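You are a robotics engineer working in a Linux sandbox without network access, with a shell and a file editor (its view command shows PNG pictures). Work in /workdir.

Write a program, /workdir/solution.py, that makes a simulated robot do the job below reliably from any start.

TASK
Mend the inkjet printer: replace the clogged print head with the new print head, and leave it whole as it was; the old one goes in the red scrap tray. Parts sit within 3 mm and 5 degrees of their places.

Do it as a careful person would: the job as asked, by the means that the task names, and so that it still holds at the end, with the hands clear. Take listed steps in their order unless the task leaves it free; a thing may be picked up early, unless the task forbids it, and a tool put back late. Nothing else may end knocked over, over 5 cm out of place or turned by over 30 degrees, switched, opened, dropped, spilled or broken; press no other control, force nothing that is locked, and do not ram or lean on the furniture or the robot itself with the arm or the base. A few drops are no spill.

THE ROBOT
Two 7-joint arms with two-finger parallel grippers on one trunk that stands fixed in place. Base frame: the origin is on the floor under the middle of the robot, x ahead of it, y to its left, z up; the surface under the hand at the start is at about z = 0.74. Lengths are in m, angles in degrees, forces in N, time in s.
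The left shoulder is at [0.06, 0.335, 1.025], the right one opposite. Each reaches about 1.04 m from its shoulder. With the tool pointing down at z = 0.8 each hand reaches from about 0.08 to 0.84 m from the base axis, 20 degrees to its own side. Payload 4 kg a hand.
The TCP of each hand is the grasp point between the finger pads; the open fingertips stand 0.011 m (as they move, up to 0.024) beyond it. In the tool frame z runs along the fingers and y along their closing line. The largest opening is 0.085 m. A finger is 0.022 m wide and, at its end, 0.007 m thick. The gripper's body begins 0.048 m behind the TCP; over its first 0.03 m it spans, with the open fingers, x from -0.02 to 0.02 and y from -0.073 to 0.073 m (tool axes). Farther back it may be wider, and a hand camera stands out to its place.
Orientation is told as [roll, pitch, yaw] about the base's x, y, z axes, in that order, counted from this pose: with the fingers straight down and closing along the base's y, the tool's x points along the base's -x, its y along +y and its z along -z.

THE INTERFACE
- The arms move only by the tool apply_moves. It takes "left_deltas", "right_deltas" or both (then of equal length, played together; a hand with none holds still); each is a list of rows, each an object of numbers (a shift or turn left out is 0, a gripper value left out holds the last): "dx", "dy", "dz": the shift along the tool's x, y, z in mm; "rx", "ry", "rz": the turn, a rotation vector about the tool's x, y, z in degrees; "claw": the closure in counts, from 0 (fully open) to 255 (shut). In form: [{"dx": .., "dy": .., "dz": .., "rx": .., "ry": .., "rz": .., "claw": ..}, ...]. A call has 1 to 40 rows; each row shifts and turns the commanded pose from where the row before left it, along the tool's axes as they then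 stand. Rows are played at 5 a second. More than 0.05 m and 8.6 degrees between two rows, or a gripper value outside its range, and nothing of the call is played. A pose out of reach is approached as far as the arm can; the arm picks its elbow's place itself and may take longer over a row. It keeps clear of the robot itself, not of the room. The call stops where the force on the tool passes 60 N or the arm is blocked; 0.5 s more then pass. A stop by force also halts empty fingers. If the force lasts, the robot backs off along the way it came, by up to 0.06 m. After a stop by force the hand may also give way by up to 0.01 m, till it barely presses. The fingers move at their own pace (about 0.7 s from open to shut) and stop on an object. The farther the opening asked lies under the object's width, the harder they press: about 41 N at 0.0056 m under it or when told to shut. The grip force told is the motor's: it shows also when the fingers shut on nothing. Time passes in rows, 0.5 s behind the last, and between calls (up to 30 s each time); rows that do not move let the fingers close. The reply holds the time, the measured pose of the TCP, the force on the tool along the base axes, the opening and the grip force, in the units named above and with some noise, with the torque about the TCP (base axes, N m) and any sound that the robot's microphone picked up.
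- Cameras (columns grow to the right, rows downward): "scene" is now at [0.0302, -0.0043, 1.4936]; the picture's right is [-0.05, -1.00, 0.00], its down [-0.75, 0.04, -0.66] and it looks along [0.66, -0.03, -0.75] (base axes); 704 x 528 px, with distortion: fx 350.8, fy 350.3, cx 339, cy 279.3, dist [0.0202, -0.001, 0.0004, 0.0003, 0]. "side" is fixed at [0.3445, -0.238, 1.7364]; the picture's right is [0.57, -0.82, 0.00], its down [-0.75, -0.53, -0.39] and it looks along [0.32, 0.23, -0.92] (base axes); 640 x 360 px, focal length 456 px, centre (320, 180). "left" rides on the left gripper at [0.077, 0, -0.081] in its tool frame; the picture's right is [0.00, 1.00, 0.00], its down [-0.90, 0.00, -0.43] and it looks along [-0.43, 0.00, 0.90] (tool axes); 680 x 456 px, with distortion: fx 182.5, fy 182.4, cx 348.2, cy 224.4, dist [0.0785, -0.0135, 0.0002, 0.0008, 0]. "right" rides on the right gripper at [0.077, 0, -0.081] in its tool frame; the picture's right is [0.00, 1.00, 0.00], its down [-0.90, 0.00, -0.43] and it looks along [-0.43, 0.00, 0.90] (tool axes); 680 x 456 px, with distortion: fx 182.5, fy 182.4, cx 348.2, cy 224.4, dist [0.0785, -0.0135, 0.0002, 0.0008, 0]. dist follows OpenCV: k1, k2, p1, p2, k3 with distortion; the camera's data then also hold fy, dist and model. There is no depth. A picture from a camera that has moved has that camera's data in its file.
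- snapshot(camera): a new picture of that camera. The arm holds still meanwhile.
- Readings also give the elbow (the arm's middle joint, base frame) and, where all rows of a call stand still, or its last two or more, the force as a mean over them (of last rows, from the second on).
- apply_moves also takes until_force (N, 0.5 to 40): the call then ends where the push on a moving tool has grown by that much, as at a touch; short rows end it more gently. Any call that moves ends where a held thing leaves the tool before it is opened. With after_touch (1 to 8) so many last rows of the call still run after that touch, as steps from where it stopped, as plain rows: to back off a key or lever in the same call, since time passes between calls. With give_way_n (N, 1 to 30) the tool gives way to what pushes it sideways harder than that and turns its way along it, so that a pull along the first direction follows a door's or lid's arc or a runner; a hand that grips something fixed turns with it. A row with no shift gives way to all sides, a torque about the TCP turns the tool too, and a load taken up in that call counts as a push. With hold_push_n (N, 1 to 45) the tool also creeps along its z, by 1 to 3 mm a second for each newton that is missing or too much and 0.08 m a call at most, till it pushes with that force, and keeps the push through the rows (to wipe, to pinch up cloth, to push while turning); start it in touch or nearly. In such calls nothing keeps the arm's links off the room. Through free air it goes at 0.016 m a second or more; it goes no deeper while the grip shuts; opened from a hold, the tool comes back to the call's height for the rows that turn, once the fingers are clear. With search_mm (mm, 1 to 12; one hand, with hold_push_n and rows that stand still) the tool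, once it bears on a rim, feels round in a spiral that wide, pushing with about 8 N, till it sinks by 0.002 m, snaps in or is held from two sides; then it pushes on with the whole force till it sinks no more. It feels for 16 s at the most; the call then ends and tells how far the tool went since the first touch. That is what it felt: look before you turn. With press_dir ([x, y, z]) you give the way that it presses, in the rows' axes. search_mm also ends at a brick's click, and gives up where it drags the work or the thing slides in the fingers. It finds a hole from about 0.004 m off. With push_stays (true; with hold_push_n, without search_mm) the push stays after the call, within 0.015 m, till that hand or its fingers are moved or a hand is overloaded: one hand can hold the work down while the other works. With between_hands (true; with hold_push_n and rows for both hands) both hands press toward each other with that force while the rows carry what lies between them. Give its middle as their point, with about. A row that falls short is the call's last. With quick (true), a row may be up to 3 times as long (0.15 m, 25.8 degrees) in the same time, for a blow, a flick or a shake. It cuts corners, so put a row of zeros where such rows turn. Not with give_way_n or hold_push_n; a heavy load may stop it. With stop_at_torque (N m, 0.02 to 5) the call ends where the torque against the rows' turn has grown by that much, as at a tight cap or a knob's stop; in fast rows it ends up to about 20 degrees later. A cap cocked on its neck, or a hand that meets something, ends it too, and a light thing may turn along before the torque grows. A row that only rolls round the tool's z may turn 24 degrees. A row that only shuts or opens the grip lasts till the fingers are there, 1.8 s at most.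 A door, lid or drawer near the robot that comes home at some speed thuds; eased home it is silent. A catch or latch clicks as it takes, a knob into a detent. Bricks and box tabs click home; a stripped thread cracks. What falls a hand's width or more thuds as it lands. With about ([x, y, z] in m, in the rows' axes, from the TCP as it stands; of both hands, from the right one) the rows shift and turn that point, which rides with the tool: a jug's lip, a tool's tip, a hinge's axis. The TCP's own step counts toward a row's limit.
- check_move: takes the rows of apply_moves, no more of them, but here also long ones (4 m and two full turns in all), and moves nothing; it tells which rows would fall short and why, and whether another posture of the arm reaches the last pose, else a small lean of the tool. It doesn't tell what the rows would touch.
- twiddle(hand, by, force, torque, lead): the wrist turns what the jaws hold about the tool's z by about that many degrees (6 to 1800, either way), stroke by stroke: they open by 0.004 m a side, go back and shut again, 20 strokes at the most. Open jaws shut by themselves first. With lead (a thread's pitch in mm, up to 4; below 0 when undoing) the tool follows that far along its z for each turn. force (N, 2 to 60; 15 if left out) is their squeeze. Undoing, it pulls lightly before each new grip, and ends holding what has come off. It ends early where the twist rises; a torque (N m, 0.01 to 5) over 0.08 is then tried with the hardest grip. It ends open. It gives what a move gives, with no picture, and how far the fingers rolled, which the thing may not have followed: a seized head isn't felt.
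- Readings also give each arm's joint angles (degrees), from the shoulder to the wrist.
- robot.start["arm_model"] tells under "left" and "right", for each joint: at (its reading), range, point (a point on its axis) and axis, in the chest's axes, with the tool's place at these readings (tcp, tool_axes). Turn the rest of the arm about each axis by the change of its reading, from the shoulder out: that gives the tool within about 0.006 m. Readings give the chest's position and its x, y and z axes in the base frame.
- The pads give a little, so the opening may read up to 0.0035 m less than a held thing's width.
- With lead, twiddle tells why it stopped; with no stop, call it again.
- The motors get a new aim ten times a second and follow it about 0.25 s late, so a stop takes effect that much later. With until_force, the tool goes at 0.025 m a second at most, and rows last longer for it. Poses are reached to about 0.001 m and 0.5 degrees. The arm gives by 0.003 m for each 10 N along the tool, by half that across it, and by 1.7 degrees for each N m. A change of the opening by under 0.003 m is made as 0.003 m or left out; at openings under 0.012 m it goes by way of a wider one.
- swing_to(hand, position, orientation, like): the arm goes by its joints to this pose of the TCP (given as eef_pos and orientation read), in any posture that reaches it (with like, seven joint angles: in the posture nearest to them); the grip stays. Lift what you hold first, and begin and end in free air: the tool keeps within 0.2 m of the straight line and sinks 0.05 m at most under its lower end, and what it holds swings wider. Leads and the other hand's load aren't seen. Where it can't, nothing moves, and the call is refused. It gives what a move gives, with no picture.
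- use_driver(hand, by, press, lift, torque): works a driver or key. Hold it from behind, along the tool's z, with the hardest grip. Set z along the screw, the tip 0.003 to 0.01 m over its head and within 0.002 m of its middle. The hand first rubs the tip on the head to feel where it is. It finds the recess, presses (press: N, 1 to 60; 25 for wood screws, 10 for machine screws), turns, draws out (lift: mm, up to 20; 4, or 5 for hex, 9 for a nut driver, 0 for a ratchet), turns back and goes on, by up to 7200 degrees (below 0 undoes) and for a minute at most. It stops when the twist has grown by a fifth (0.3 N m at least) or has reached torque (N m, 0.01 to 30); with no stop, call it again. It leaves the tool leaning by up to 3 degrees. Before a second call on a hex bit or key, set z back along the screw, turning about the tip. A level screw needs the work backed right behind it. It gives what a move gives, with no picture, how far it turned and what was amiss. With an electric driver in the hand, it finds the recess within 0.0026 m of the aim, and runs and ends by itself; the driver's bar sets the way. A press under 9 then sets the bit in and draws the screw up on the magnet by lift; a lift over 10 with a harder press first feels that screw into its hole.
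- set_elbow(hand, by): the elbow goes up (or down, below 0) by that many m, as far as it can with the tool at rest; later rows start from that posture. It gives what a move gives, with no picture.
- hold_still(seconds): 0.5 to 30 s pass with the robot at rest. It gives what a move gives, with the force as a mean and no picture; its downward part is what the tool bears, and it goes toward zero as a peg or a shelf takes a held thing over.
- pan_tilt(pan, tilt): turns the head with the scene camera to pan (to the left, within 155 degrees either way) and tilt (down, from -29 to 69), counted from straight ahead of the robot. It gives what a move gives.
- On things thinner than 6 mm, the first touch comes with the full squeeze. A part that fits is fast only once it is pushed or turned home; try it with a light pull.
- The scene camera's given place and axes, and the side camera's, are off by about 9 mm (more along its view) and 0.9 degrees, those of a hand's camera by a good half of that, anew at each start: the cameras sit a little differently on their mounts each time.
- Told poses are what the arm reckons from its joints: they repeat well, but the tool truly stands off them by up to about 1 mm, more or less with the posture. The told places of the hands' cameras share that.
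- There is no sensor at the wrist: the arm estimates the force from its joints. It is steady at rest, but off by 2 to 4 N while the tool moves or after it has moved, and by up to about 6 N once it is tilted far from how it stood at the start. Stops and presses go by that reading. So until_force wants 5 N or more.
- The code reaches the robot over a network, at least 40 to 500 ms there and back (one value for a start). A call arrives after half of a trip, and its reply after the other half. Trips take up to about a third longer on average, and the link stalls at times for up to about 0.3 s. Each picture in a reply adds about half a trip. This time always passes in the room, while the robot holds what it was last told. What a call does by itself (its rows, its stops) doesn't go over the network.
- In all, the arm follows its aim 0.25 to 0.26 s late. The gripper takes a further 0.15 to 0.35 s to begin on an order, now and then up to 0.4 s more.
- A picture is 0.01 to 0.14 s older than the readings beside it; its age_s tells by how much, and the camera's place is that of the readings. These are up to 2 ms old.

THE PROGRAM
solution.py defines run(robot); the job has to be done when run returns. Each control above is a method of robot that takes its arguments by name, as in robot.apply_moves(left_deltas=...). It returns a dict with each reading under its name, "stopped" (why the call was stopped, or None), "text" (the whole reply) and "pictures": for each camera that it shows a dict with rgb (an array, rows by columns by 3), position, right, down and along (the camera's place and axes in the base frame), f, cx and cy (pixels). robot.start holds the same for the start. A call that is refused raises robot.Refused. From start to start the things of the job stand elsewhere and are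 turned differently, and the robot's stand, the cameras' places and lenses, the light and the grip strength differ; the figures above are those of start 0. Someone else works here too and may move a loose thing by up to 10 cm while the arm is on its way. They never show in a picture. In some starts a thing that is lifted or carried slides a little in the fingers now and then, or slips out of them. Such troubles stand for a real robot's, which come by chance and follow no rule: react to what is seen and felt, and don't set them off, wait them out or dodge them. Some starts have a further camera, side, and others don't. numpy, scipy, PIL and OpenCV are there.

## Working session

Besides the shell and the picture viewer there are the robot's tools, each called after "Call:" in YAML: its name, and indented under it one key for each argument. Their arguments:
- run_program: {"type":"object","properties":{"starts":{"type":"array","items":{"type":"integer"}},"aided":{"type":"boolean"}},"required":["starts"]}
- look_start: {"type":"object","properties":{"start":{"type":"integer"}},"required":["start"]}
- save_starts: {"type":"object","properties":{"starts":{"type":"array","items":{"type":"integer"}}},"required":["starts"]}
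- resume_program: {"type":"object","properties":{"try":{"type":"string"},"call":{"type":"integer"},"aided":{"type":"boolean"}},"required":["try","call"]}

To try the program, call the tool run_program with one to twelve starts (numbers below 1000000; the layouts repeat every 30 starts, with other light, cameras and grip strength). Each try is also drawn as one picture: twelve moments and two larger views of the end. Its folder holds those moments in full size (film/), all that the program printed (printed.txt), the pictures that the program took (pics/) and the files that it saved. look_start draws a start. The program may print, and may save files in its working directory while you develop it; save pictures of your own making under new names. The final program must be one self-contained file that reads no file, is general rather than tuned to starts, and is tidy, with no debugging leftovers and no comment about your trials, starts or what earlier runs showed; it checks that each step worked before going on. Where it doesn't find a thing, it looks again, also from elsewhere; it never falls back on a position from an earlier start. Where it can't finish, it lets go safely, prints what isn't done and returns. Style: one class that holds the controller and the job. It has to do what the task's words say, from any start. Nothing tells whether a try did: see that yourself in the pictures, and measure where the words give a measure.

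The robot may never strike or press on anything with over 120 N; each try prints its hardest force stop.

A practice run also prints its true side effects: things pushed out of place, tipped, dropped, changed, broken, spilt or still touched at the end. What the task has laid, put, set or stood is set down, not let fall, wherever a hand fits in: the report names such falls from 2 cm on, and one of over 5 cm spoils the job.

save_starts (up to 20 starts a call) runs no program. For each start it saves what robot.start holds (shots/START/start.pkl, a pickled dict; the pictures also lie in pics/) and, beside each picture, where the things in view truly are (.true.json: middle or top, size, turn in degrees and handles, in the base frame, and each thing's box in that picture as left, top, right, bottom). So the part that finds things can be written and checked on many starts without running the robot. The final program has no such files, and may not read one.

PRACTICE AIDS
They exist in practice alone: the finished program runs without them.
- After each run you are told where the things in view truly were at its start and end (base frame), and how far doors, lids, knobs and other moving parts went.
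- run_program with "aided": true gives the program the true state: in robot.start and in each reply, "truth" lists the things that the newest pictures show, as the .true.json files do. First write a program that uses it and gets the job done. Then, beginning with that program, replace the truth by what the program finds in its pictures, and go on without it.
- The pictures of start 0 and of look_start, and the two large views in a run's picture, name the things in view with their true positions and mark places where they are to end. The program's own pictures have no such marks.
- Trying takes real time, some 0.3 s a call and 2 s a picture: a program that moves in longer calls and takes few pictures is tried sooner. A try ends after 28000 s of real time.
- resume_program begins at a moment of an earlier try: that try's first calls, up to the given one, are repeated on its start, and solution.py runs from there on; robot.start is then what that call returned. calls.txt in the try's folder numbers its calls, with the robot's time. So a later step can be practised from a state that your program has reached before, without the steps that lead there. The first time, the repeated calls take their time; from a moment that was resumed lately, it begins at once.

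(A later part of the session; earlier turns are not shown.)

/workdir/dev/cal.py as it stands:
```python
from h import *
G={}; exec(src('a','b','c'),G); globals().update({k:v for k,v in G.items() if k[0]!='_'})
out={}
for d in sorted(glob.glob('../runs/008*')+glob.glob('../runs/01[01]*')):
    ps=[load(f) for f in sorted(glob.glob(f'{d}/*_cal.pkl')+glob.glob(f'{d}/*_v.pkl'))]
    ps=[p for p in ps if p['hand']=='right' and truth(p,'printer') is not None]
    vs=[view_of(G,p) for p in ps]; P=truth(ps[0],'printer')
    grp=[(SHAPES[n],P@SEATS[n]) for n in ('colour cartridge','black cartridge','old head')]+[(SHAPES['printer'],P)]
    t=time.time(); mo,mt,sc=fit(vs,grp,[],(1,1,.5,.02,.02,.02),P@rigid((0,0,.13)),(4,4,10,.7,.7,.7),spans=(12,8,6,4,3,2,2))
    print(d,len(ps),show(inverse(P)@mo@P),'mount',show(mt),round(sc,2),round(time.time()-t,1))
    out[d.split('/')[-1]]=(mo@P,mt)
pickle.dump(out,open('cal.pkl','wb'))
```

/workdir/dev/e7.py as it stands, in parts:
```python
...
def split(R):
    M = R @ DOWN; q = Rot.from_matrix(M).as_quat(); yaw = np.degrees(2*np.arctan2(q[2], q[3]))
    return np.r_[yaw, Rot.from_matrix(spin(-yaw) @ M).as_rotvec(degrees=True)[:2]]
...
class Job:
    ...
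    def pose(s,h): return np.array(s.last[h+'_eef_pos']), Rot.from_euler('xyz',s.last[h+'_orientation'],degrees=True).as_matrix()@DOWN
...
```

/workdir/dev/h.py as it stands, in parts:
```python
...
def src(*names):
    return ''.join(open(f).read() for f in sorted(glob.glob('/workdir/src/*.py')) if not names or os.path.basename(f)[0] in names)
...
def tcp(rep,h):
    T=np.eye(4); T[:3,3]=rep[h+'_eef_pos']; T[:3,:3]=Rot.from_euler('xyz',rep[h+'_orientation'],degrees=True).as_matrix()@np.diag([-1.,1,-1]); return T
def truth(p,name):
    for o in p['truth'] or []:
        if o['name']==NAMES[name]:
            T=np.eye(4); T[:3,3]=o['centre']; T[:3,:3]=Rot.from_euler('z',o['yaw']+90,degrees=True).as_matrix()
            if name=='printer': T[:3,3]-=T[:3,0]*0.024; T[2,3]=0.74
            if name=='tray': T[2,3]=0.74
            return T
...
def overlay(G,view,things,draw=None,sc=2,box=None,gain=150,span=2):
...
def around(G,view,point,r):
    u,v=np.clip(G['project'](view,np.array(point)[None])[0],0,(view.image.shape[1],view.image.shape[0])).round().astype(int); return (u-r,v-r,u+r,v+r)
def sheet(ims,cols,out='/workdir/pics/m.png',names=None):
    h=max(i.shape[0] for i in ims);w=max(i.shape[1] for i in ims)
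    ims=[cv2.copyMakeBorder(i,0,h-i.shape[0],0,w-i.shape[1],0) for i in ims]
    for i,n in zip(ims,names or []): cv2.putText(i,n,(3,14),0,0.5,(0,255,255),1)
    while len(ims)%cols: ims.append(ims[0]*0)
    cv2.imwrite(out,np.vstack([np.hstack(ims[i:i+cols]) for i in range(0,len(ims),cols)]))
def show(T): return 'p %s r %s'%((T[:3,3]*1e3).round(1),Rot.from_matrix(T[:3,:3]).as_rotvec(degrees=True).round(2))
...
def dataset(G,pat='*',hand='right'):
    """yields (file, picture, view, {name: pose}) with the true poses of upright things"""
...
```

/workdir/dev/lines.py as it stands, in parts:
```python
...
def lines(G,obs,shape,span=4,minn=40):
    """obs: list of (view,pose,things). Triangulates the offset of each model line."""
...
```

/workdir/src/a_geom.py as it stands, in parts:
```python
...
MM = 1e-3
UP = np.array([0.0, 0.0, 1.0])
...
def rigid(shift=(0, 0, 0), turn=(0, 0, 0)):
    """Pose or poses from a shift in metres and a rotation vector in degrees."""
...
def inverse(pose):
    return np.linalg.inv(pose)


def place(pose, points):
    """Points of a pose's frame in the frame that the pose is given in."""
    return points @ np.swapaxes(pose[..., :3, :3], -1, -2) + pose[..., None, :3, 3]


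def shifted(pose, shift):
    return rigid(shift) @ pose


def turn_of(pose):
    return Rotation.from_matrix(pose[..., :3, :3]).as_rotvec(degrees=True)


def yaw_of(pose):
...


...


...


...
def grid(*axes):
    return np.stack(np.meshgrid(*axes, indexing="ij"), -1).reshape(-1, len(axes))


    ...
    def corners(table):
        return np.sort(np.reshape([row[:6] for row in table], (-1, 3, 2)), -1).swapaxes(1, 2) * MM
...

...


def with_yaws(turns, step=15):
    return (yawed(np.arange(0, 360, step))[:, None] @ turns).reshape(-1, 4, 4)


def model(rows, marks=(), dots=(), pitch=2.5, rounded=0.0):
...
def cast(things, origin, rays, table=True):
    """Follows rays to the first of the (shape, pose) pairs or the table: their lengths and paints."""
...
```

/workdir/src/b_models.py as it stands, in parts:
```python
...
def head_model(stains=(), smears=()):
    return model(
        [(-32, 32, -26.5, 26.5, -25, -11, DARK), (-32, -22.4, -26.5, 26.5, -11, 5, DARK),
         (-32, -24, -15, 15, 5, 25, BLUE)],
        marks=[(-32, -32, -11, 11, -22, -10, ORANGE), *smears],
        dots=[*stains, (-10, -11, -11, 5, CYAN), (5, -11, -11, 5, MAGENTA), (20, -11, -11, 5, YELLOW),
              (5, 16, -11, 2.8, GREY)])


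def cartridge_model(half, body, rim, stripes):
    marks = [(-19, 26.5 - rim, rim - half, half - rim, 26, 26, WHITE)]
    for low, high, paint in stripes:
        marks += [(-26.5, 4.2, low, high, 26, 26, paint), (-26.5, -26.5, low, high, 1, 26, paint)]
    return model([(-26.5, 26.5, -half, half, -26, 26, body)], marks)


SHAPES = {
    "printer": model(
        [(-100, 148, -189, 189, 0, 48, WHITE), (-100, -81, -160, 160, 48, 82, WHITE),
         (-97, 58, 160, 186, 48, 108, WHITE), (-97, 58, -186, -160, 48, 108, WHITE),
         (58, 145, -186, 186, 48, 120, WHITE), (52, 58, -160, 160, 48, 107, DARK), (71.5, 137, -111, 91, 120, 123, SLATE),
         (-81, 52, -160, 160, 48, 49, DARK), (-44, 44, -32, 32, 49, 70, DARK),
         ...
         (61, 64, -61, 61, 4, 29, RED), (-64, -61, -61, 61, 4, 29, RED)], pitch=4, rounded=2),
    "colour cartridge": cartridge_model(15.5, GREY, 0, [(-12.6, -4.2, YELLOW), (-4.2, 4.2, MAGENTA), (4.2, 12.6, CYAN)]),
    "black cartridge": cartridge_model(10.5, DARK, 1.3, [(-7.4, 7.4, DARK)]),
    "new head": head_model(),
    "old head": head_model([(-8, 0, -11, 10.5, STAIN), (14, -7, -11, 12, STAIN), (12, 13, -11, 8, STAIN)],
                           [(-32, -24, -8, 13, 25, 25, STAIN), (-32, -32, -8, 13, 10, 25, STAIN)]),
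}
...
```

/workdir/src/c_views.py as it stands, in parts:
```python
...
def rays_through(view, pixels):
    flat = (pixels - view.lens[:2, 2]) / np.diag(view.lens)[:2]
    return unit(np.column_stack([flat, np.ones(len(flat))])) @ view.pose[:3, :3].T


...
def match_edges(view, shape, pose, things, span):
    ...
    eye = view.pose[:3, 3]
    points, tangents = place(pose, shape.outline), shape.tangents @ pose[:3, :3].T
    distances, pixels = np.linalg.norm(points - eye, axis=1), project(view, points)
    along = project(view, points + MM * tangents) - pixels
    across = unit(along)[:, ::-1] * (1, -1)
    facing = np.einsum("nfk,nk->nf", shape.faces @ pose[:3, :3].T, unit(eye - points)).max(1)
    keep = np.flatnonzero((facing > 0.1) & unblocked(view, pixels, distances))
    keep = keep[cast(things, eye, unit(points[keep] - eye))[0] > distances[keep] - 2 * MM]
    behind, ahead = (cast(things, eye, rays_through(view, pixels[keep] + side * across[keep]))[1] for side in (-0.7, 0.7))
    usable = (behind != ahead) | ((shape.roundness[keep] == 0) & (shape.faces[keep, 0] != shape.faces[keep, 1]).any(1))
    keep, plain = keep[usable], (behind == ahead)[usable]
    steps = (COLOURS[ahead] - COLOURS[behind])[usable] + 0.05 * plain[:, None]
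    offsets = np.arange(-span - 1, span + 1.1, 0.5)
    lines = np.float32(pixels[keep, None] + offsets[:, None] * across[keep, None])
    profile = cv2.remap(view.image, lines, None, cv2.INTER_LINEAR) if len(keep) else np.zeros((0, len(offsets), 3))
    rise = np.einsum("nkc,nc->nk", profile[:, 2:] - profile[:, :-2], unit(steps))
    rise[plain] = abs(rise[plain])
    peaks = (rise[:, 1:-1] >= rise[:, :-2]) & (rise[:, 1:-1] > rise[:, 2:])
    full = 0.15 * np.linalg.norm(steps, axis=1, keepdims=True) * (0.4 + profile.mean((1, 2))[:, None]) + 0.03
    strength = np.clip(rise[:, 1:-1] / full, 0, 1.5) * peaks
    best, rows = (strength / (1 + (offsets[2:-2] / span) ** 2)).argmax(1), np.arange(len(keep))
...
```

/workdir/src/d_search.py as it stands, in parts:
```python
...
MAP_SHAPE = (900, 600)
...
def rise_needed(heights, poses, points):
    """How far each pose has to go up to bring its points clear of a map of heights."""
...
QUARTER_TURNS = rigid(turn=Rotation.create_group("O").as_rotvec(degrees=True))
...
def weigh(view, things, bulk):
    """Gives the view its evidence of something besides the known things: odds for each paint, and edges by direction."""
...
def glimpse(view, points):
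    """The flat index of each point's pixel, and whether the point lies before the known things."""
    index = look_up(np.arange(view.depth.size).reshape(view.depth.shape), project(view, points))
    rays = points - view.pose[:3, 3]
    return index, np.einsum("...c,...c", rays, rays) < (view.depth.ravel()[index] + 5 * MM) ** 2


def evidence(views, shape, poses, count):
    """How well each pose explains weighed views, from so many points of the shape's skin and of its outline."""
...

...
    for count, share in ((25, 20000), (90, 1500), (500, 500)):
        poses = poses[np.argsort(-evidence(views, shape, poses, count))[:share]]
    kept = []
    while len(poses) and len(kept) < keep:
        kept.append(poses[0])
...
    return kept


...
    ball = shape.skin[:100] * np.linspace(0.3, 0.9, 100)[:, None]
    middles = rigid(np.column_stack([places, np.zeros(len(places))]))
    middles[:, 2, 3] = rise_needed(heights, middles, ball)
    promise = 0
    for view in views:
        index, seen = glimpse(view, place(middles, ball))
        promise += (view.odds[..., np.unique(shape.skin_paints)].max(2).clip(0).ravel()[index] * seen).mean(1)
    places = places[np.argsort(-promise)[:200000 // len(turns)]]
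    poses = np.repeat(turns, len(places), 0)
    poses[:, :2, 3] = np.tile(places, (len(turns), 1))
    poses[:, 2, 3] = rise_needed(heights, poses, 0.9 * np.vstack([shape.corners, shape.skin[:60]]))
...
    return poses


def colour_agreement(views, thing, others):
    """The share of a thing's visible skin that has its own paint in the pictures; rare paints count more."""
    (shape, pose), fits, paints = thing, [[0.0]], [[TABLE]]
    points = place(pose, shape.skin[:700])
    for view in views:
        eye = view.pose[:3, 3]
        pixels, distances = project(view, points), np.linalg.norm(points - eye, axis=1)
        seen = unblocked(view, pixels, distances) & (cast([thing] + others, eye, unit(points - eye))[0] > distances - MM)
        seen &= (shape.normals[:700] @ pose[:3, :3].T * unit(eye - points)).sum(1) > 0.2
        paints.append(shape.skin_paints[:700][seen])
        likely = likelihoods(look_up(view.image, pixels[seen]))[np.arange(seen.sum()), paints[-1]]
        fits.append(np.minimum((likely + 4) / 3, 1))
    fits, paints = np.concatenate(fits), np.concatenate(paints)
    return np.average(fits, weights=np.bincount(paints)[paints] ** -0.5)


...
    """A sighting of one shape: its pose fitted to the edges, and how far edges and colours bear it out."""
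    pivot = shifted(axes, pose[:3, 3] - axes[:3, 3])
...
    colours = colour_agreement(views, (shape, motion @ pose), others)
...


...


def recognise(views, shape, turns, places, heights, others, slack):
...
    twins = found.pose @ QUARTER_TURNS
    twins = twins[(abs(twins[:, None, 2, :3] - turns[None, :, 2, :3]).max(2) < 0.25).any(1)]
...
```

View /workdir/pics/m.png

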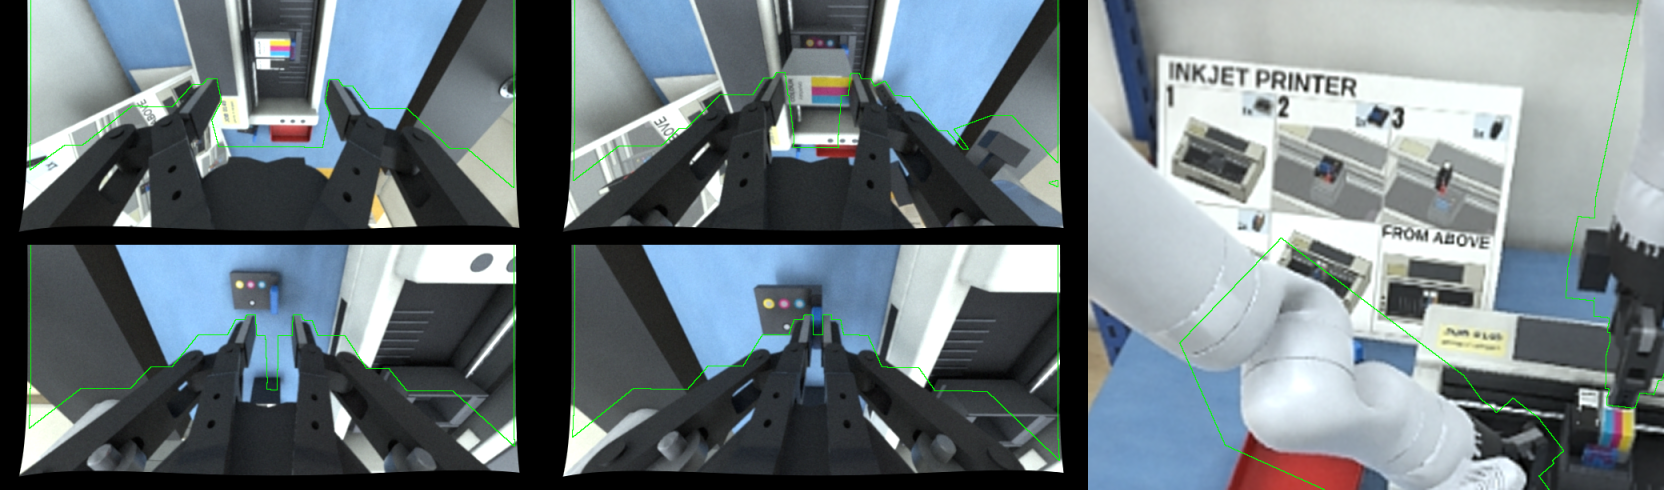

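```bash
cd /workdir; sed -i 's/side \* max(pad - 12, 0)/side * max(pad - 3, 0)/' src/b_models.py; python3 - <<'EOF'
s=open('/workdir/src/d_search.py').read()
a=s.index('def search('); b=s.index('def colour_agreement')
s=s[:a]+'''def shortlist(views, shape, poses, keep):
    """The few distinct poses with the most evidence."""
    for count, share in ((25, 20000), (90, 1500), (500, 500)):
        poses = poses[np.argsort(-evidence(views, shape, poses, count))[:share]]
    kept = []
    while len(poses) and len(kept) < keep:
        kept.append(poses[0])
        far = np.linalg.norm(poses[:, :3, 3] - poses[0, :3, 3], axis=1) > 0.012
        poses = poses[far | (np.linalg.norm(turn_of(inverse(poses[0]) @ poses), axis=1) > 25)]
    return kept


def resting_poses(views, shape, turns, places, heights):
    """The turns at the places where the views show most of the shape's paints, each let down on the heights."""
    ball = shape.skin[:100] * np.linspace(0.3, 0.9, 100)[:, None]
    middles = rigid(np.column_stack([places, np.zeros(len(places))]))
    middles[:, 2, 3] = rise_needed(heights, middles, ball)
    promise = 0
    for view in views:
        index, seen = glimpse(view, place(middles, ball))
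        promise += (view.odds[..., np.unique(shape.skin_paints)].max(2).clip(0).ravel()[index] * seen).mean(1)
    places = places[np.argsort(-promise)[:200000 // len(turns)]]
    poses = np.repeat(turns, len(places), 0)
    poses[:, :2, 3] = np.tile(places, (len(turns), 1))
    poses[:, 2, 3] = rise_needed(heights, poses, 0.9 * np.vstack([shape.corners, shape.skin[:60]]))
    poses[:, 2, 3] -= 0.1 * underside(shape, poses)
    return poses


'''+s[b:]
a=s.index('def refine(')
s=s[:a]+'''def refine(views, shape, pose, others, slack, axes=np.eye(4)):
    """A sighting of one shape: its pose fitted to the edges, and how far edges and colours bear it out."""
    pivot = shifted(axes, pose[:3, 3] - axes[:3, 3])
    motion, _, edges = fit(views, [(shape, pose)], others, slack, pivot, spans=(5, 3, 2, 2))
    colours = colour_agreement(views, (shape, motion @ pose), others)
    odds = evidence(views, shape, (motion @ pose)[None], 600)[0]
    return SimpleNamespace(pose=motion @ pose, edges=edges, colours=colours, odds=odds, merit=edges + colours + 2 * odds,
                           sure=edges > 0.5 and colours > 0.55 and odds > 0.15)


def best_sighting(views, shape, poses, others, slack, axes=np.eye(4)):
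    return max((refine(views, shape, pose, others, slack, axes) for pose in poses), key=lambda sighting: sighting.merit)


def recognise(views, shape, turns, places, heights, others, slack):
    """The best sighting of a shape that lies in one of the turns near one of the places."""
    poses = shortlist(views, shape, resting_poses(views, shape, turns, places, heights), 8)
    found = best_sighting(views, shape, poses, others, slack)
    twins = found.pose @ QUARTER_TURNS
    twins = twins[(abs(twins[:, None, 2, :3] - turns[None, :, 2, :3]).max(2) < 0.25).any(1)]
    twins[:, 2, 3] += underside(shape, found.pose) - underside(shape, twins)
    return best_sighting(views, shape, [found.pose, *shortlist(views, shape, twins, 4)], others, slack)
'''
open('/workdir/src/d_search.py','w').write(s)
s=open('/workdir/src/a_geom.py').read()
s=s.replace('''def with_yaws(''','''def underside(shape, poses):
    """The height of a shape's lowest corner, counted from its frame's origin."""
    return (poses[..., 2, :3] @ shape.corners.T).min(-1)


def with_yaws(''')
s=s.replace('''def yaw_of(pose):
    return np.degrees(np.arctan2(pose[1, 0] - pose[0, 1], pose[0, 0] + pose[1, 1]))
''','''def yaw_of(pose):
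    return np.degrees(np.arctan2(pose[..., 1, 0] - pose[..., 0, 1], pose[..., 0, 0] + pose[..., 1, 1]))


def tilt_of(pose):
    return np.degrees(np.arccos(np.clip(pose[..., 2, 2], -1, 1)))


def yawed(angles):
    return rigid(turn=np.multiply.outer(angles, UP))
''')
s=s.replace("(rigid(turn=np.arange(0, 360, step)[:, None] * UP)[:, None] @ turns)","(yawed(np.arange(0, 360, step))[:, None] @ turns)")
open('/workdir/src/a_geom.py','w').write(s)
EOF
cat > dev/t11.py <<'EOF'
from h import *
G={}; exec(src('a','b','c','d'),G); globals().update({k:v for k,v in G.items() if k[0]!='_'})
none=np.zeros(MAP_SHAPE,bool); rng=np.random.default_rng(0)
SL=grid(np.arange(-12,13,2.),[0],np.arange(-6,17,2.),[0],np.arange(-24,25,4.),[0]); SLIDES=rigid(SL[:,:3]*MM,SL[:,3:])
for pat in ('held_*','over_*'):
  for f,p,v,K in dataset(G,pat):
    n={'colour':'colour cartridge','black':'black cartridge','old':'old head','new':'new head'}[f.split('_')[-1]]
    if truth(p,n) is None or n not in K or f[:6] in('start5','start7'): continue
    tool=tcp(p['rep'],'right'); oth=[(SHAPES[m],T) for m,T in K.items() if m!=n]
    t=time.time(); weigh(v,oth,none); guess=tool@rigid(np.r_[rng.uniform(-.007,.007),0,rng.uniform(-.008,0)],(0,rng.uniform(-10,10),0))@inverse(tool)@K[n]
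    r=best_sighting([v],SHAPES[n],shortlist([v],SHAPES[n],tool@SLIDES@inverse(tool)@guess,3),oth,(4,.7,4,.5,4,.5),tool)
    print(f,show(inverse(K[n])@r.pose),'e %.2f c %.2f o %.2f t %.1f'%(r.edges,r.colours,r.odds,time.time()-t))
EOF
cd dev; python3 t11.py | sed 's/  */ /g'
```

```text
start3/09_held_colour p [-0.2 2. -4.1] r [-1.32 -0.26 0.07] e 0.66 c 0.90 o 0.67 t 0.8
start3/13_held_black p [ 0. 1.4 -2.6] r [ 0.61 0.4 -0.3 ] e 0.75 c 0.94 o 0.37 t 0.6
start3/17_held_old p [ 0.5 -0.6 -2. ] r [ 1.13 0.31 -0.01] e 0.77 c 0.84 o 0.30 t 0.7
start4/09_held_colour p [-0.1 1.5 -3.9] r [-0.84 0.06 0.05] e 0.69 c 0.89 o 0.68 t 0.7
start4/13_held_black p [ 0.5 0.6 -2. ] r [ 0.21 0.33 -0.24] e 0.75 c 0.94 o 0.41 t 0.6
start4/17_held_old p [-0.3 0.7 -3.1] r [ 0.72 0.12 -0.12] e 0.71 c 0.86 o 0.30 t 0.7
start4/34_held_new p [ 0.6 -0.7 -2.6] r [ 3.87 -0.22 0.29] e 0.77 c 0.72 o 0.41 t 0.6
start4/40_held_black p [ 0.4 1.2 -2.6] r [ 1.45 -0.31 0.05] e 0.75 c 0.76 o 0.34 t 0.7
start4/46_held_colour p [ 0. 1.9 -3.7] r [ 0.27 0.06 -0.02] e 0.42 c 0.90 o 0.76 t 0.7
start8/09_held_colour p [-0.4 4.2 -5.1] r [-1.52 0.05 -0.1 ] e 0.74 c 0.90 o 0.66 t 0.6
start8/13_held_black p [ 0.2 2.3 -3.1] r [-0.4 0.18 -0.1 ] e 0.72 c 0.94 o 0.44 t 0.7
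start8/17_held_old p [-0.1 1. -2.2] r [ 0.94 0.37 -0.06] e 0.74 c 0.87 o 0.32 t 0.7
start8/36_held_new p [ 0.8 1.6 -3.1] r [ 1.48 -0.16 0.16] e 0.85 c 0.75 o 0.57 t 0.6
start8/42_held_black p [-0.5 1.4 -1.8] r [ 1.16 -0.09 0.04] e 0.82 c 0.78 o 0.36 t 0.6
start8/48_held_colour p [-0.5 3.4 -5.4] r [-2.83 -0.1 0.13] e 0.57 c 0.85 o 0.70 t 0.7
start18/12_held_colour p [ 0.1 3.6 -4.1] r [-1.19 0.1 -0.05] e 0.76 c 0.89 o 0.63 t 0.7
start18/26_held_black p [ 0.6 1. -0.3] r [-0.01 0.02 -0.02] e 0.76 c 0.94 o 0.33 t 0.6
start18/40_held_old p [ 0.5 0.6 -0.7] r [ 1.28 0.33 -0.05] e 0.78 c 0.85 o 0.36 t 0.6
start4/35_over_new p [-0.1 -0.9 -1.3] r [ 2.62 -0.23 0.1 ] e 0.79 c 0.87 o 0.23 t 0.7
start4/41_over_black p [ 0.1 0.8 -2.3] r [ 0.72 -0.13 0.06] e 0.77 c 0.94 o 0.41 t 0.6
start4/47_over_colour p [-0.1 2. -4.2] r [-0.96 0.23 -0.09] e 0.70 c 0.89 o 0.71 t 0.7
start8/37_over_new p [ 0.2 1.2 -3. ] r [ 1.49 -0.06 0.18] e 0.83 c 0.84 o 0.18 t 0.6
start8/43_over_black p [-0.1 1.4 -2.4] r [ 0.69 -0.01 -0.04] e 0.81 c 0.94 o 0.43 t 0.6
start8/49_over_colour p [-0.7 3.3 -5.3] r [-1.62 -0.07 0.15] e 0.74 c 0.89 o 0.72 t 0.6
```

```bash
cd /workdir/dev; cat > t12.py <<'EOF'
from h import *
G={}; exec(src('a','b','c','d'),G); globals().update({k:v for k,v in G.items() if k[0]!='_'})
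ims=[];nm=[]
for f,p,v,K in dataset(G,'*'):
    if f not in ('start8/09_held_colour','start8/43_over_black','start4/34_held_new','start4/47_over_colour','start8/47_at_colour','start8/41_at_black'): continue
    n={'colour':'colour cartridge','black':'black cartridge','old':'old head','new':'new head'}[f.split('_')[-1]]
    th=[(SHAPES[m],T) for m,T in K.items()]; tool=tcp(p['rep'],'right')
    print(f,show(inverse(tool)@K[n]),p['rep']['right_eef_pos'],K[n][:3,3],p['rep']['right_orientation'])
    ims.append(overlay(G,v,th,[(SHAPES[n],K[n])],sc=4,box=around(G,v,K[n][:3,3]+[0,0,.01],62),gain=190)); nm.append(f)
sheet(ims,3,names=nm)
EOF
python3 t12.py
```

```text
start4/34_held_new p [ -1.5 -27.5  32.6] r [-127.13  127.13   -0.11] [0.4224, -0.0216, 0.8387] [ 0.395 -0.023  0.806] [0.1, 0.2, -90.0]
start4/47_over_colour p [-0.8  0.1 32.1] r [ 127.29 -127.07   -0.  ] [0.621, -0.1519, 0.9421] [ 0.621 -0.151  0.91 ] [-0.1, -0.1, 90.1]
start8/09_held_colour p [ 1.2  0.  33.8] r [ 127.46 -126.8    -0.33] [0.621, -0.101, 0.9458] [ 0.621 -0.102  0.912] [0.0, -0.3, 90.3]
start8/41_at_black p [-0.4 -0.4 33.6] r [-127.12  127.34   -0.33] [0.4035, -0.1743, 0.7996] [ 0.404 -0.174  0.766] [-0.1, 0.2, 89.9]
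start8/43_over_black p [-0.2  0.3 34. ] r [-127.13  127.13   -0.11] [0.6214, -0.0731, 0.923] [ 0.621 -0.073  0.889] [0.1, 0.2, 90.0]
start8/47_at_colour p [-0.1 -0.6 32.6] r [ 127.13 -127.13   -0.33] [0.4054, -0.2613, 0.7986] [ 0.406 -0.261  0.766] [0.0, -0.3, 90.0]
```

View /workdir/pics/m.png

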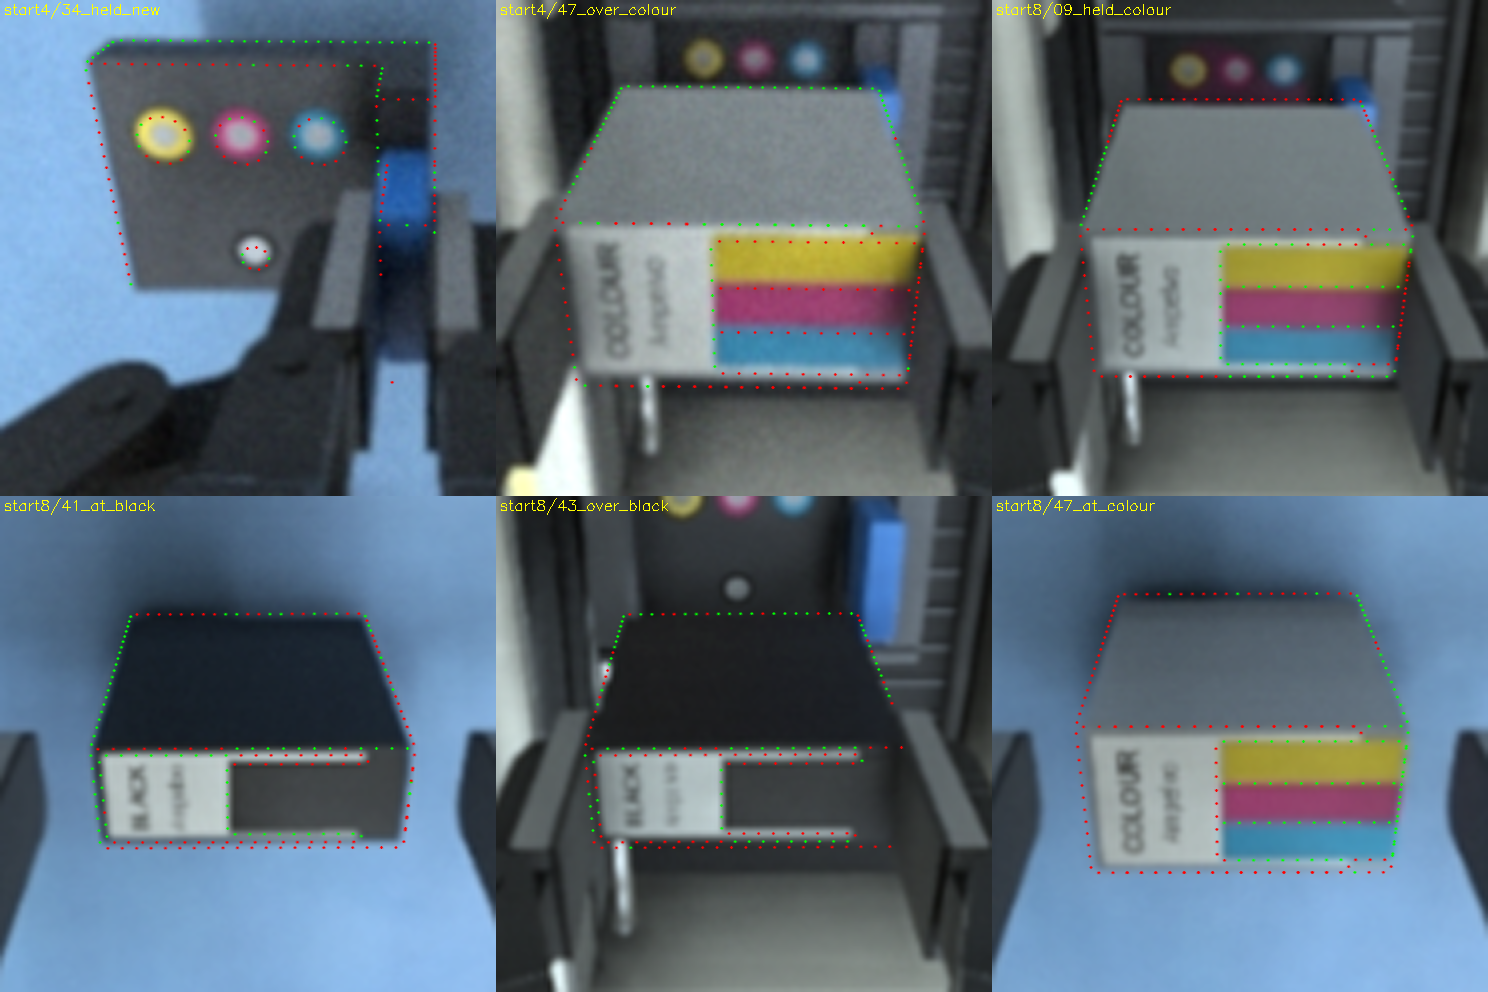

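```bash
cd /workdir; sed -i 's/cartridge_model(15.5, GREY, 0, \[/cartridge_model(15.5, GREY, 1.3, [/' src/b_models.py; cd dev; cat > t13.py <<'EOF'
from h import *
from lines import lines
G={}; exec(src('a','b','c','d'),G); globals().update({k:v for k,v in G.items() if k[0]!='_'})
D={}
for f,p,v,K in dataset(G,'*'):
    a=f.split('_')
    if len(a)<3 or a[1] not in('held','over','at','put','above','laid') or 'start18' in f: continue
    n={'colour':'colour cartridge','black':'black cartridge','old':'old head','new':'new head'}[a[-1]]
    if truth(p,n) is None or n not in K: continue
    oth=[(SHAPES[m],T) for m,T in K.items() if m!=n]
    mo,_,sc=fit([v],[(SHAPES[n],K[n])],oth,(.6,.6,.05,.05,.05,.5),K[n],spans=(3,2,2)); T=mo@K[n]
    D.setdefault(n,[]).append((v,T,oth+[(SHAPES[n],T)]))
for n in sys.argv[1:]: print(n,len(D[n])); lines(G,D[n],SHAPES[n],2,60)
EOF
python3 t13.py 'colour cartridge' 'black cartridge' 'new head' | sed 's/  */ /g'
```

```text
colour cartridge 23
x [-12.6 26. ] n 276 off [ 0.3 -0.3] sd [0.5 0.8] inl 0.96 str 0.95
x [-14.2 26. ] n 389 off [-0.5 0.8] sd [0.5 0.8] inl 0.91 str 0.96
x [-15.5 -26. ] n 357 off [0.6 0.9] sd [1.2 2.9] inl 0.34 str 0.55
x [-15.5 26. ] n 483 off [-0.3 2.2] sd [0.5 0.8] inl 0.72 str 0.94
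x [-4.2 26. ] n 276 off [ 0.4 -0.6] sd [0.5 0.7] inl 0.99 str 0.98
x [12.6 26. ] n 276 off [-0.2 -0.6] sd [0.6 0.7] inl 0.77 str 0.82
x [14.2 26. ] n 389 off [ 1. -1.] sd [0.7 0.8] inl 0.61 str 0.83
x [15.5 26. ] n 483 off [ 0.3 -1. ] sd [0.6 0.7] inl 0.67 str 0.72
x [ 4.2 26. ] n 276 off [ 0. -0.3] sd [0.5 0.7] inl 0.98 str 0.96
y [-26.5 26. ] n 432 off [-0.3 -2.7] sd [0.4 1.7] inl 0.64 str 0.74
y [25.2 26. ] n 253 off [-0.3 -0.1] sd [0.5 1.6] inl 0.75 str 0.98
y [26.5 26. ] n 249 off [-0.2 0.2] sd [0.6 2.5] inl 0.40 str 0.56
y [ 4.2 26. ] n 207 off [-0.2 0.6] sd [0.2 2.5] inl 0.95 str 1.00
z [-26.5 -15.5] n 449 off [0.2 0.5] sd [1. 2.4] inl 0.80 str 0.83
z [ 26.5 -15.5] n 449 off [0.1 0.3] sd [0.7 1.4] inl 0.49 str 0.55
black cartridge 20
x [-10.5 -26. ] n 420 off [0.6 0.9] sd [0.8 1.9] inl 0.83 str 0.84
x [-10.5 26. ] n 420 off [0.4 1. ] sd [0.5 0.8] inl 0.77 str 0.96
x [-7.4 26. ] n 180 off [ 0.2 -0.2] sd [0.6 0.9] inl 0.90 str 1.00
x [-9.2 26. ] n 331 off [-0.9 1.1] sd [0.5 0.8] inl 0.88 str 0.97
x [10.5 26. ] n 420 off [-0.4 -0.2] sd [0.7 0.9] inl 0.62 str 0.83
x [ 7.4 26. ] n 180 off [-0.9 0.5] sd [0.7 0.9] inl 0.90 str 0.98
x [ 9.2 26. ] n 333 off [ 0.1 -0.7] sd [0.7 0.9] inl 0.68 str 0.76
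y [-26.5 26. ] n 160 off [ 0.1 -0.7] sd [0.6 2.6] inl 0.72 str 0.85
y [25.2 26. ] n 140 off [-0.3 0.1] sd [0.5 1.9] inl 0.94 str 0.98
y [26.5 26. ] n 160 off [ 0. -0.1] sd [0.6 2.5] inl 0.51 str 0.71
y [ 4.2 26. ] n 120 off [-0.1 0.2] sd [0.2 2.7] inl 0.82 str 1.00
z [-26.5 -10.5] n 404 off [0.1 0.9] sd [1. 2.3] inl 0.73 str 0.96
z [ 26.5 -10.5] n 420 off [-0.3 0.1] sd [0.5 1.3] inl 0.75 str 0.92
new head 8
dot [ 0. -10. -11. -11. 5.] n 104 off [ 0. -0.1 -0.2 0. ] sd [0.5 1.3 2.7 0.2] inl 0.85 str 0.99
dot [ 1. 5. -11. -11. 5.] n 104 off [-0.2 -0.1 -0.3 0. ] sd [0.7 1.3 2.6 0.2] inl 0.77 str 1.00
dot [ 2. 20. -11. -11. 5.] n 104 off [-0.4 -0. -0.1 0.1] sd [0.9 1.1 2.3 0.2] inl 0.95 str 1.00
x [-26.5 -11. ] n 176 off [-0.2 -0. ] sd [0.8 2.3] inl 0.88 str 0.93
x [-26.5 -25. ] n 208 off [-0.1 2.2] sd [0.9 2.7] inl 0.93 str 0.85
x [ 26.5 -11. ] n 88 off [-0.1 -0.5] sd [1.4 1.9] inl 0.95 str 0.90
y [-22.4 5. ] n 102 off [-0.2 0.3] sd [0.3 3.2] inl 0.73 str 0.92
y [ 32. -11.] n 167 off [-0.7 0.1] sd [0.9 2. ] inl 0.79 str 0.96
z [-32. -26.5] n 96 off [ 0.6 -0.5] sd [0.3 2.4] inl 0.65 str 0.72
```

```bash
cd /workdir; python3 - <<'EOF'
s=open('/workdir/src/c_views.py').read()
a=s.index('    behind, ahead = '); b=s.index('    offsets = np.arange')
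s=s[:a]+'''    paints = np.stack([cast(things, eye, rays_through(view, pixels[keep] + side * across[keep]))[1]
                       for side in (-3, -0.6, 0.6, 3)], 1)
    steps, plain = np.diff(COLOURS[paints], axis=1), paints[:, 1] == paints[:, 2]
    steps[plain] = abs(steps[plain]) + [[0], [0.05], [0]]
    strongest = np.einsum("nkc,nc->nk", steps, steps[:, 1]).argmax(1) == 1
    sharp = (shape.roundness[keep] == 0) & (shape.faces[keep, 0] != shape.faces[keep, 1]).any(1)
    usable = strongest & (sharp | ~plain)
    keep, steps, plain = keep[usable], steps[usable, 1], plain[usable]
'''+s[b:]
open('/workdir/src/c_views.py','w').write(s)
s=open('/workdir/src/b_models.py').read()
a=s.index('def cartridge_model'); b=s.index('SHAPES = ')
s=s[:a]+'''def cartridge_model(half, body, stripes):
    marks = [(-19, 25, 1 - half, half - 1, 26, 26, WHITE)]
    for low, high, paint in stripes:
        marks += [(-26.3, 4.1, low, high, 26, 26, paint), (-26.3, -26.3, low, high, 1, 26, paint)]
    return model([(-26.3, 26.3, -half, half, -25.5, 26, body)], marks)


'''+s[b:]
s=s.replace("cartridge_model(15.5, GREY, 1.3, [","cartridge_model(15.1, GREY, [").replace("cartridge_model(10.5, DARK, 1.3, [(-7.4, 7.4, DARK)]","cartridge_model(10.1, DARK, [(-7.2, 7.2, DARK)]")
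s=s.replace('''[(-32, 32, -26.5, 26.5, -25, -11, DARK), (-32, -22.4, -26.5, 26.5, -11, 5, DARK),
         (-32, -24, -15, 15, 5, 25, BLUE)]''','''[(-31.7, 31.5, -26.2, 26.2, -24.5, -11, DARK), (-31.7, -22.6, -26.2, 26.2, -11, 5, DARK),
         (-31.7, -24.1, -14.6, 14.6, 5, 24.5, BLUE)]''').replace("(-32, -32, -11, 11, -22, -10, ORANGE)","(-31.7, -31.7, -11, 11, -22, -10, ORANGE)")
s=s.replace("[(-32, -24, -8, 13, 25, 25, STAIN), (-32, -32, -8, 13, 10, 25, STAIN)]","[(-31.7, -24.1, -8, 13, 24.5, 24.5, STAIN), (-31.7, -31.7, -8, 13, 10, 24.5, STAIN)]")
open('/workdir/src/b_models.py','w').write(s)
EOF
cd dev; python3 cal.py | sed 's/  */ /g'; sed -i 's/(4,.7,4,.5,4,.5)/(4,.5,3,.15,4,.3)/' t11.py; python3 t11.py | sed 's/  */ /g'
```

```text
../runs/008_start0 16 p [-0.6 -1.5 2. ] r [ 0. -0.01 0.02] mount p [ 0.1 0.2 -8. ] r [-0.3 -0.1 0.3] 0.74 3.8
../runs/010_start3 4 p [-0. -0.2 0. ] r [-0. -0. 0.] mount p [-0.1 -1.4 9.8] r [-0.32 -0.29 0.31] 0.75 1.0
../runs/010_start4 4 p [-0.3 0.4 -0. ] r [ 0.01 -0. 0. ] mount p [4.3 6.6 2.7] r [-0.17 0.01 -0.39] 0.75 1.0
../runs/010_start5 4 p [-0.7 -0. 0. ] r [ 0.01 -0. 0. ] mount p [4. 0.4 9. ] r [ 0.23 -0.44 -0.36] 0.79 1.0
../runs/010_start6 4 p [0.4 1.8 0.1] r [ 0.01 -0. 0. ] mount p [ 4.4 -5.1 7.3] r [-0.11 0.64 0.27] 0.79 1.0
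../runs/010_start7 4 p [-0.4 -0.4 0. ] r [ 0. -0.01 0. ] mount p [ 3.7 -3.8 4.6] r [-0.1 -0.03 0.41] 0.79 1.0
../runs/010_start8 4 p [0.1 1.6 0. ] r [ 0. -0. -0.] mount p [ -5.1 -5.2 -11.7] r [-1.13 0.6 0.25] 0.42 1.0
../runs/011_start18 4 p [0.7 0.1 1.8] r [ 0. -0.01 0. ] mount p [ 0.2 0.3 -5.7] r [-0.81 0.53 0.44] 0.76 1.0
start3/09_held_colour p [-0.1 -0.2 -1.6] r [ 0.24 0.01 -0.05] e 0.75 c 0.83 o 0.68 t 0.8
start3/13_held_black p [ 0.1 0.4 -1.6] r [ 0.63 0.06 -0.14] e 0.73 c 0.94 o 0.37 t 0.7
start3/17_held_old p [ 0.3 -1.1 -1.2] r [ 0.83 0.03 -0.01] e 0.72 c 0.90 o 0.30 t 0.8
start4/09_held_colour p [ 0.1 -0.6 -0.9] r [ 0.24 -0. -0.03] e 0.73 c 0.85 o 0.69 t 0.7
start4/13_held_black p [ 0.5 -0.5 -0.7] r [ 0.17 0.04 -0.09] e 0.79 c 0.94 o 0.42 t 0.7
start4/17_held_old p [-0.3 0.6 -3. ] r [ 0.29 0.02 -0.03] e 0.66 c 0.86 o 0.27 t 0.7
start4/34_held_new p [ 0.5 -1.1 -1.6] r [ 2.88 -0. 0.11] e 0.77 c 0.71 o 0.39 t 0.7
start4/40_held_black p [ 0.3 0.3 -1.6] r [ 1.19 -0.04 0.05] e 0.77 c 0.75 o 0.34 t 0.7
start4/46_held_colour p [ 0.2 0.7 -2.3] r [ 0.04 -0.01 0.07] e 0.63 c 0.89 o 0.82 t 0.6
start8/09_held_colour p [ 0.6 3.4 -7.6] r [ 1.77 0.06 -0.08] e 0.82 c 0.84 o 0.65 t 0.7
start8/13_held_black p [ 0.8 2.8 -8. ] r [ 0.69 0.06 -0.09] e 0.71 c 0.94 o 0.39 t 0.7
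start8/17_held_old p [ 0. 2.3 -8.2] r [2.08 0.01 0.01] e 0.65 c 0.89 o 0.30 t 0.7
start8/36_held_new p [ 1.2 3.1 -8.9] r [2.84 0. 0.14] e 0.81 c 0.77 o 0.64 t 0.7
start8/42_held_black p [ 0.1 2.1 -6.9] r [2.38 0.03 0.02] e 0.80 c 0.78 o 0.40 t 0.7
start8/48_held_colour p [ 0.6 2.5 -7.7] r [0.78 0.01 0.06] e 0.69 c 0.88 o 0.78 t 0.7
start18/12_held_colour p [0.5 0.7 0.2] r [ 0.47 -0.02 -0.02] e 0.85 c 0.86 o 0.63 t 0.7
start18/26_held_black p [ 0.5 -0.1 1.2] r [-0.22 0.01 -0.02] e 0.77 c 0.94 o 0.35 t 0.7
start18/40_held_old p [ 0.2 -0.1 0.6] r [ 1.26 0.04 -0.01] e 0.76 c 0.84 o 0.34 t 0.7
start4/35_over_new p [-0.3 -1.5 -0.2] r [ 2.17 -0.03 0.02] e 0.79 c 0.88 o 0.24 t 0.7
start4/41_over_black p [-0. 0.5 -1.4] r [ 1.36 -0.01 0.04] e 0.84 c 0.94 o 0.41 t 0.7
start4/47_over_colour p [ 0.3 -0.5 -0.7] r [ 0.22 -0.01 0.03] e 0.75 c 0.87 o 0.73 t 0.7
start8/37_over_new p [ 0.5 2.8 -8.8] r [1.94 0.03 0.11] e 0.81 c 0.82 o 0.17 t 0.7
start8/43_over_black p [ 0.6 2.6 -8.1] r [ 2. 0.03 -0.03] e 0.86 c 0.94 o 0.44 t 0.7
start8/49_over_colour p [ 0.5 2. -7.4] r [ 1.34 -0.01 0.07] e 0.81 c 0.89 o 0.72 t 0.7
```

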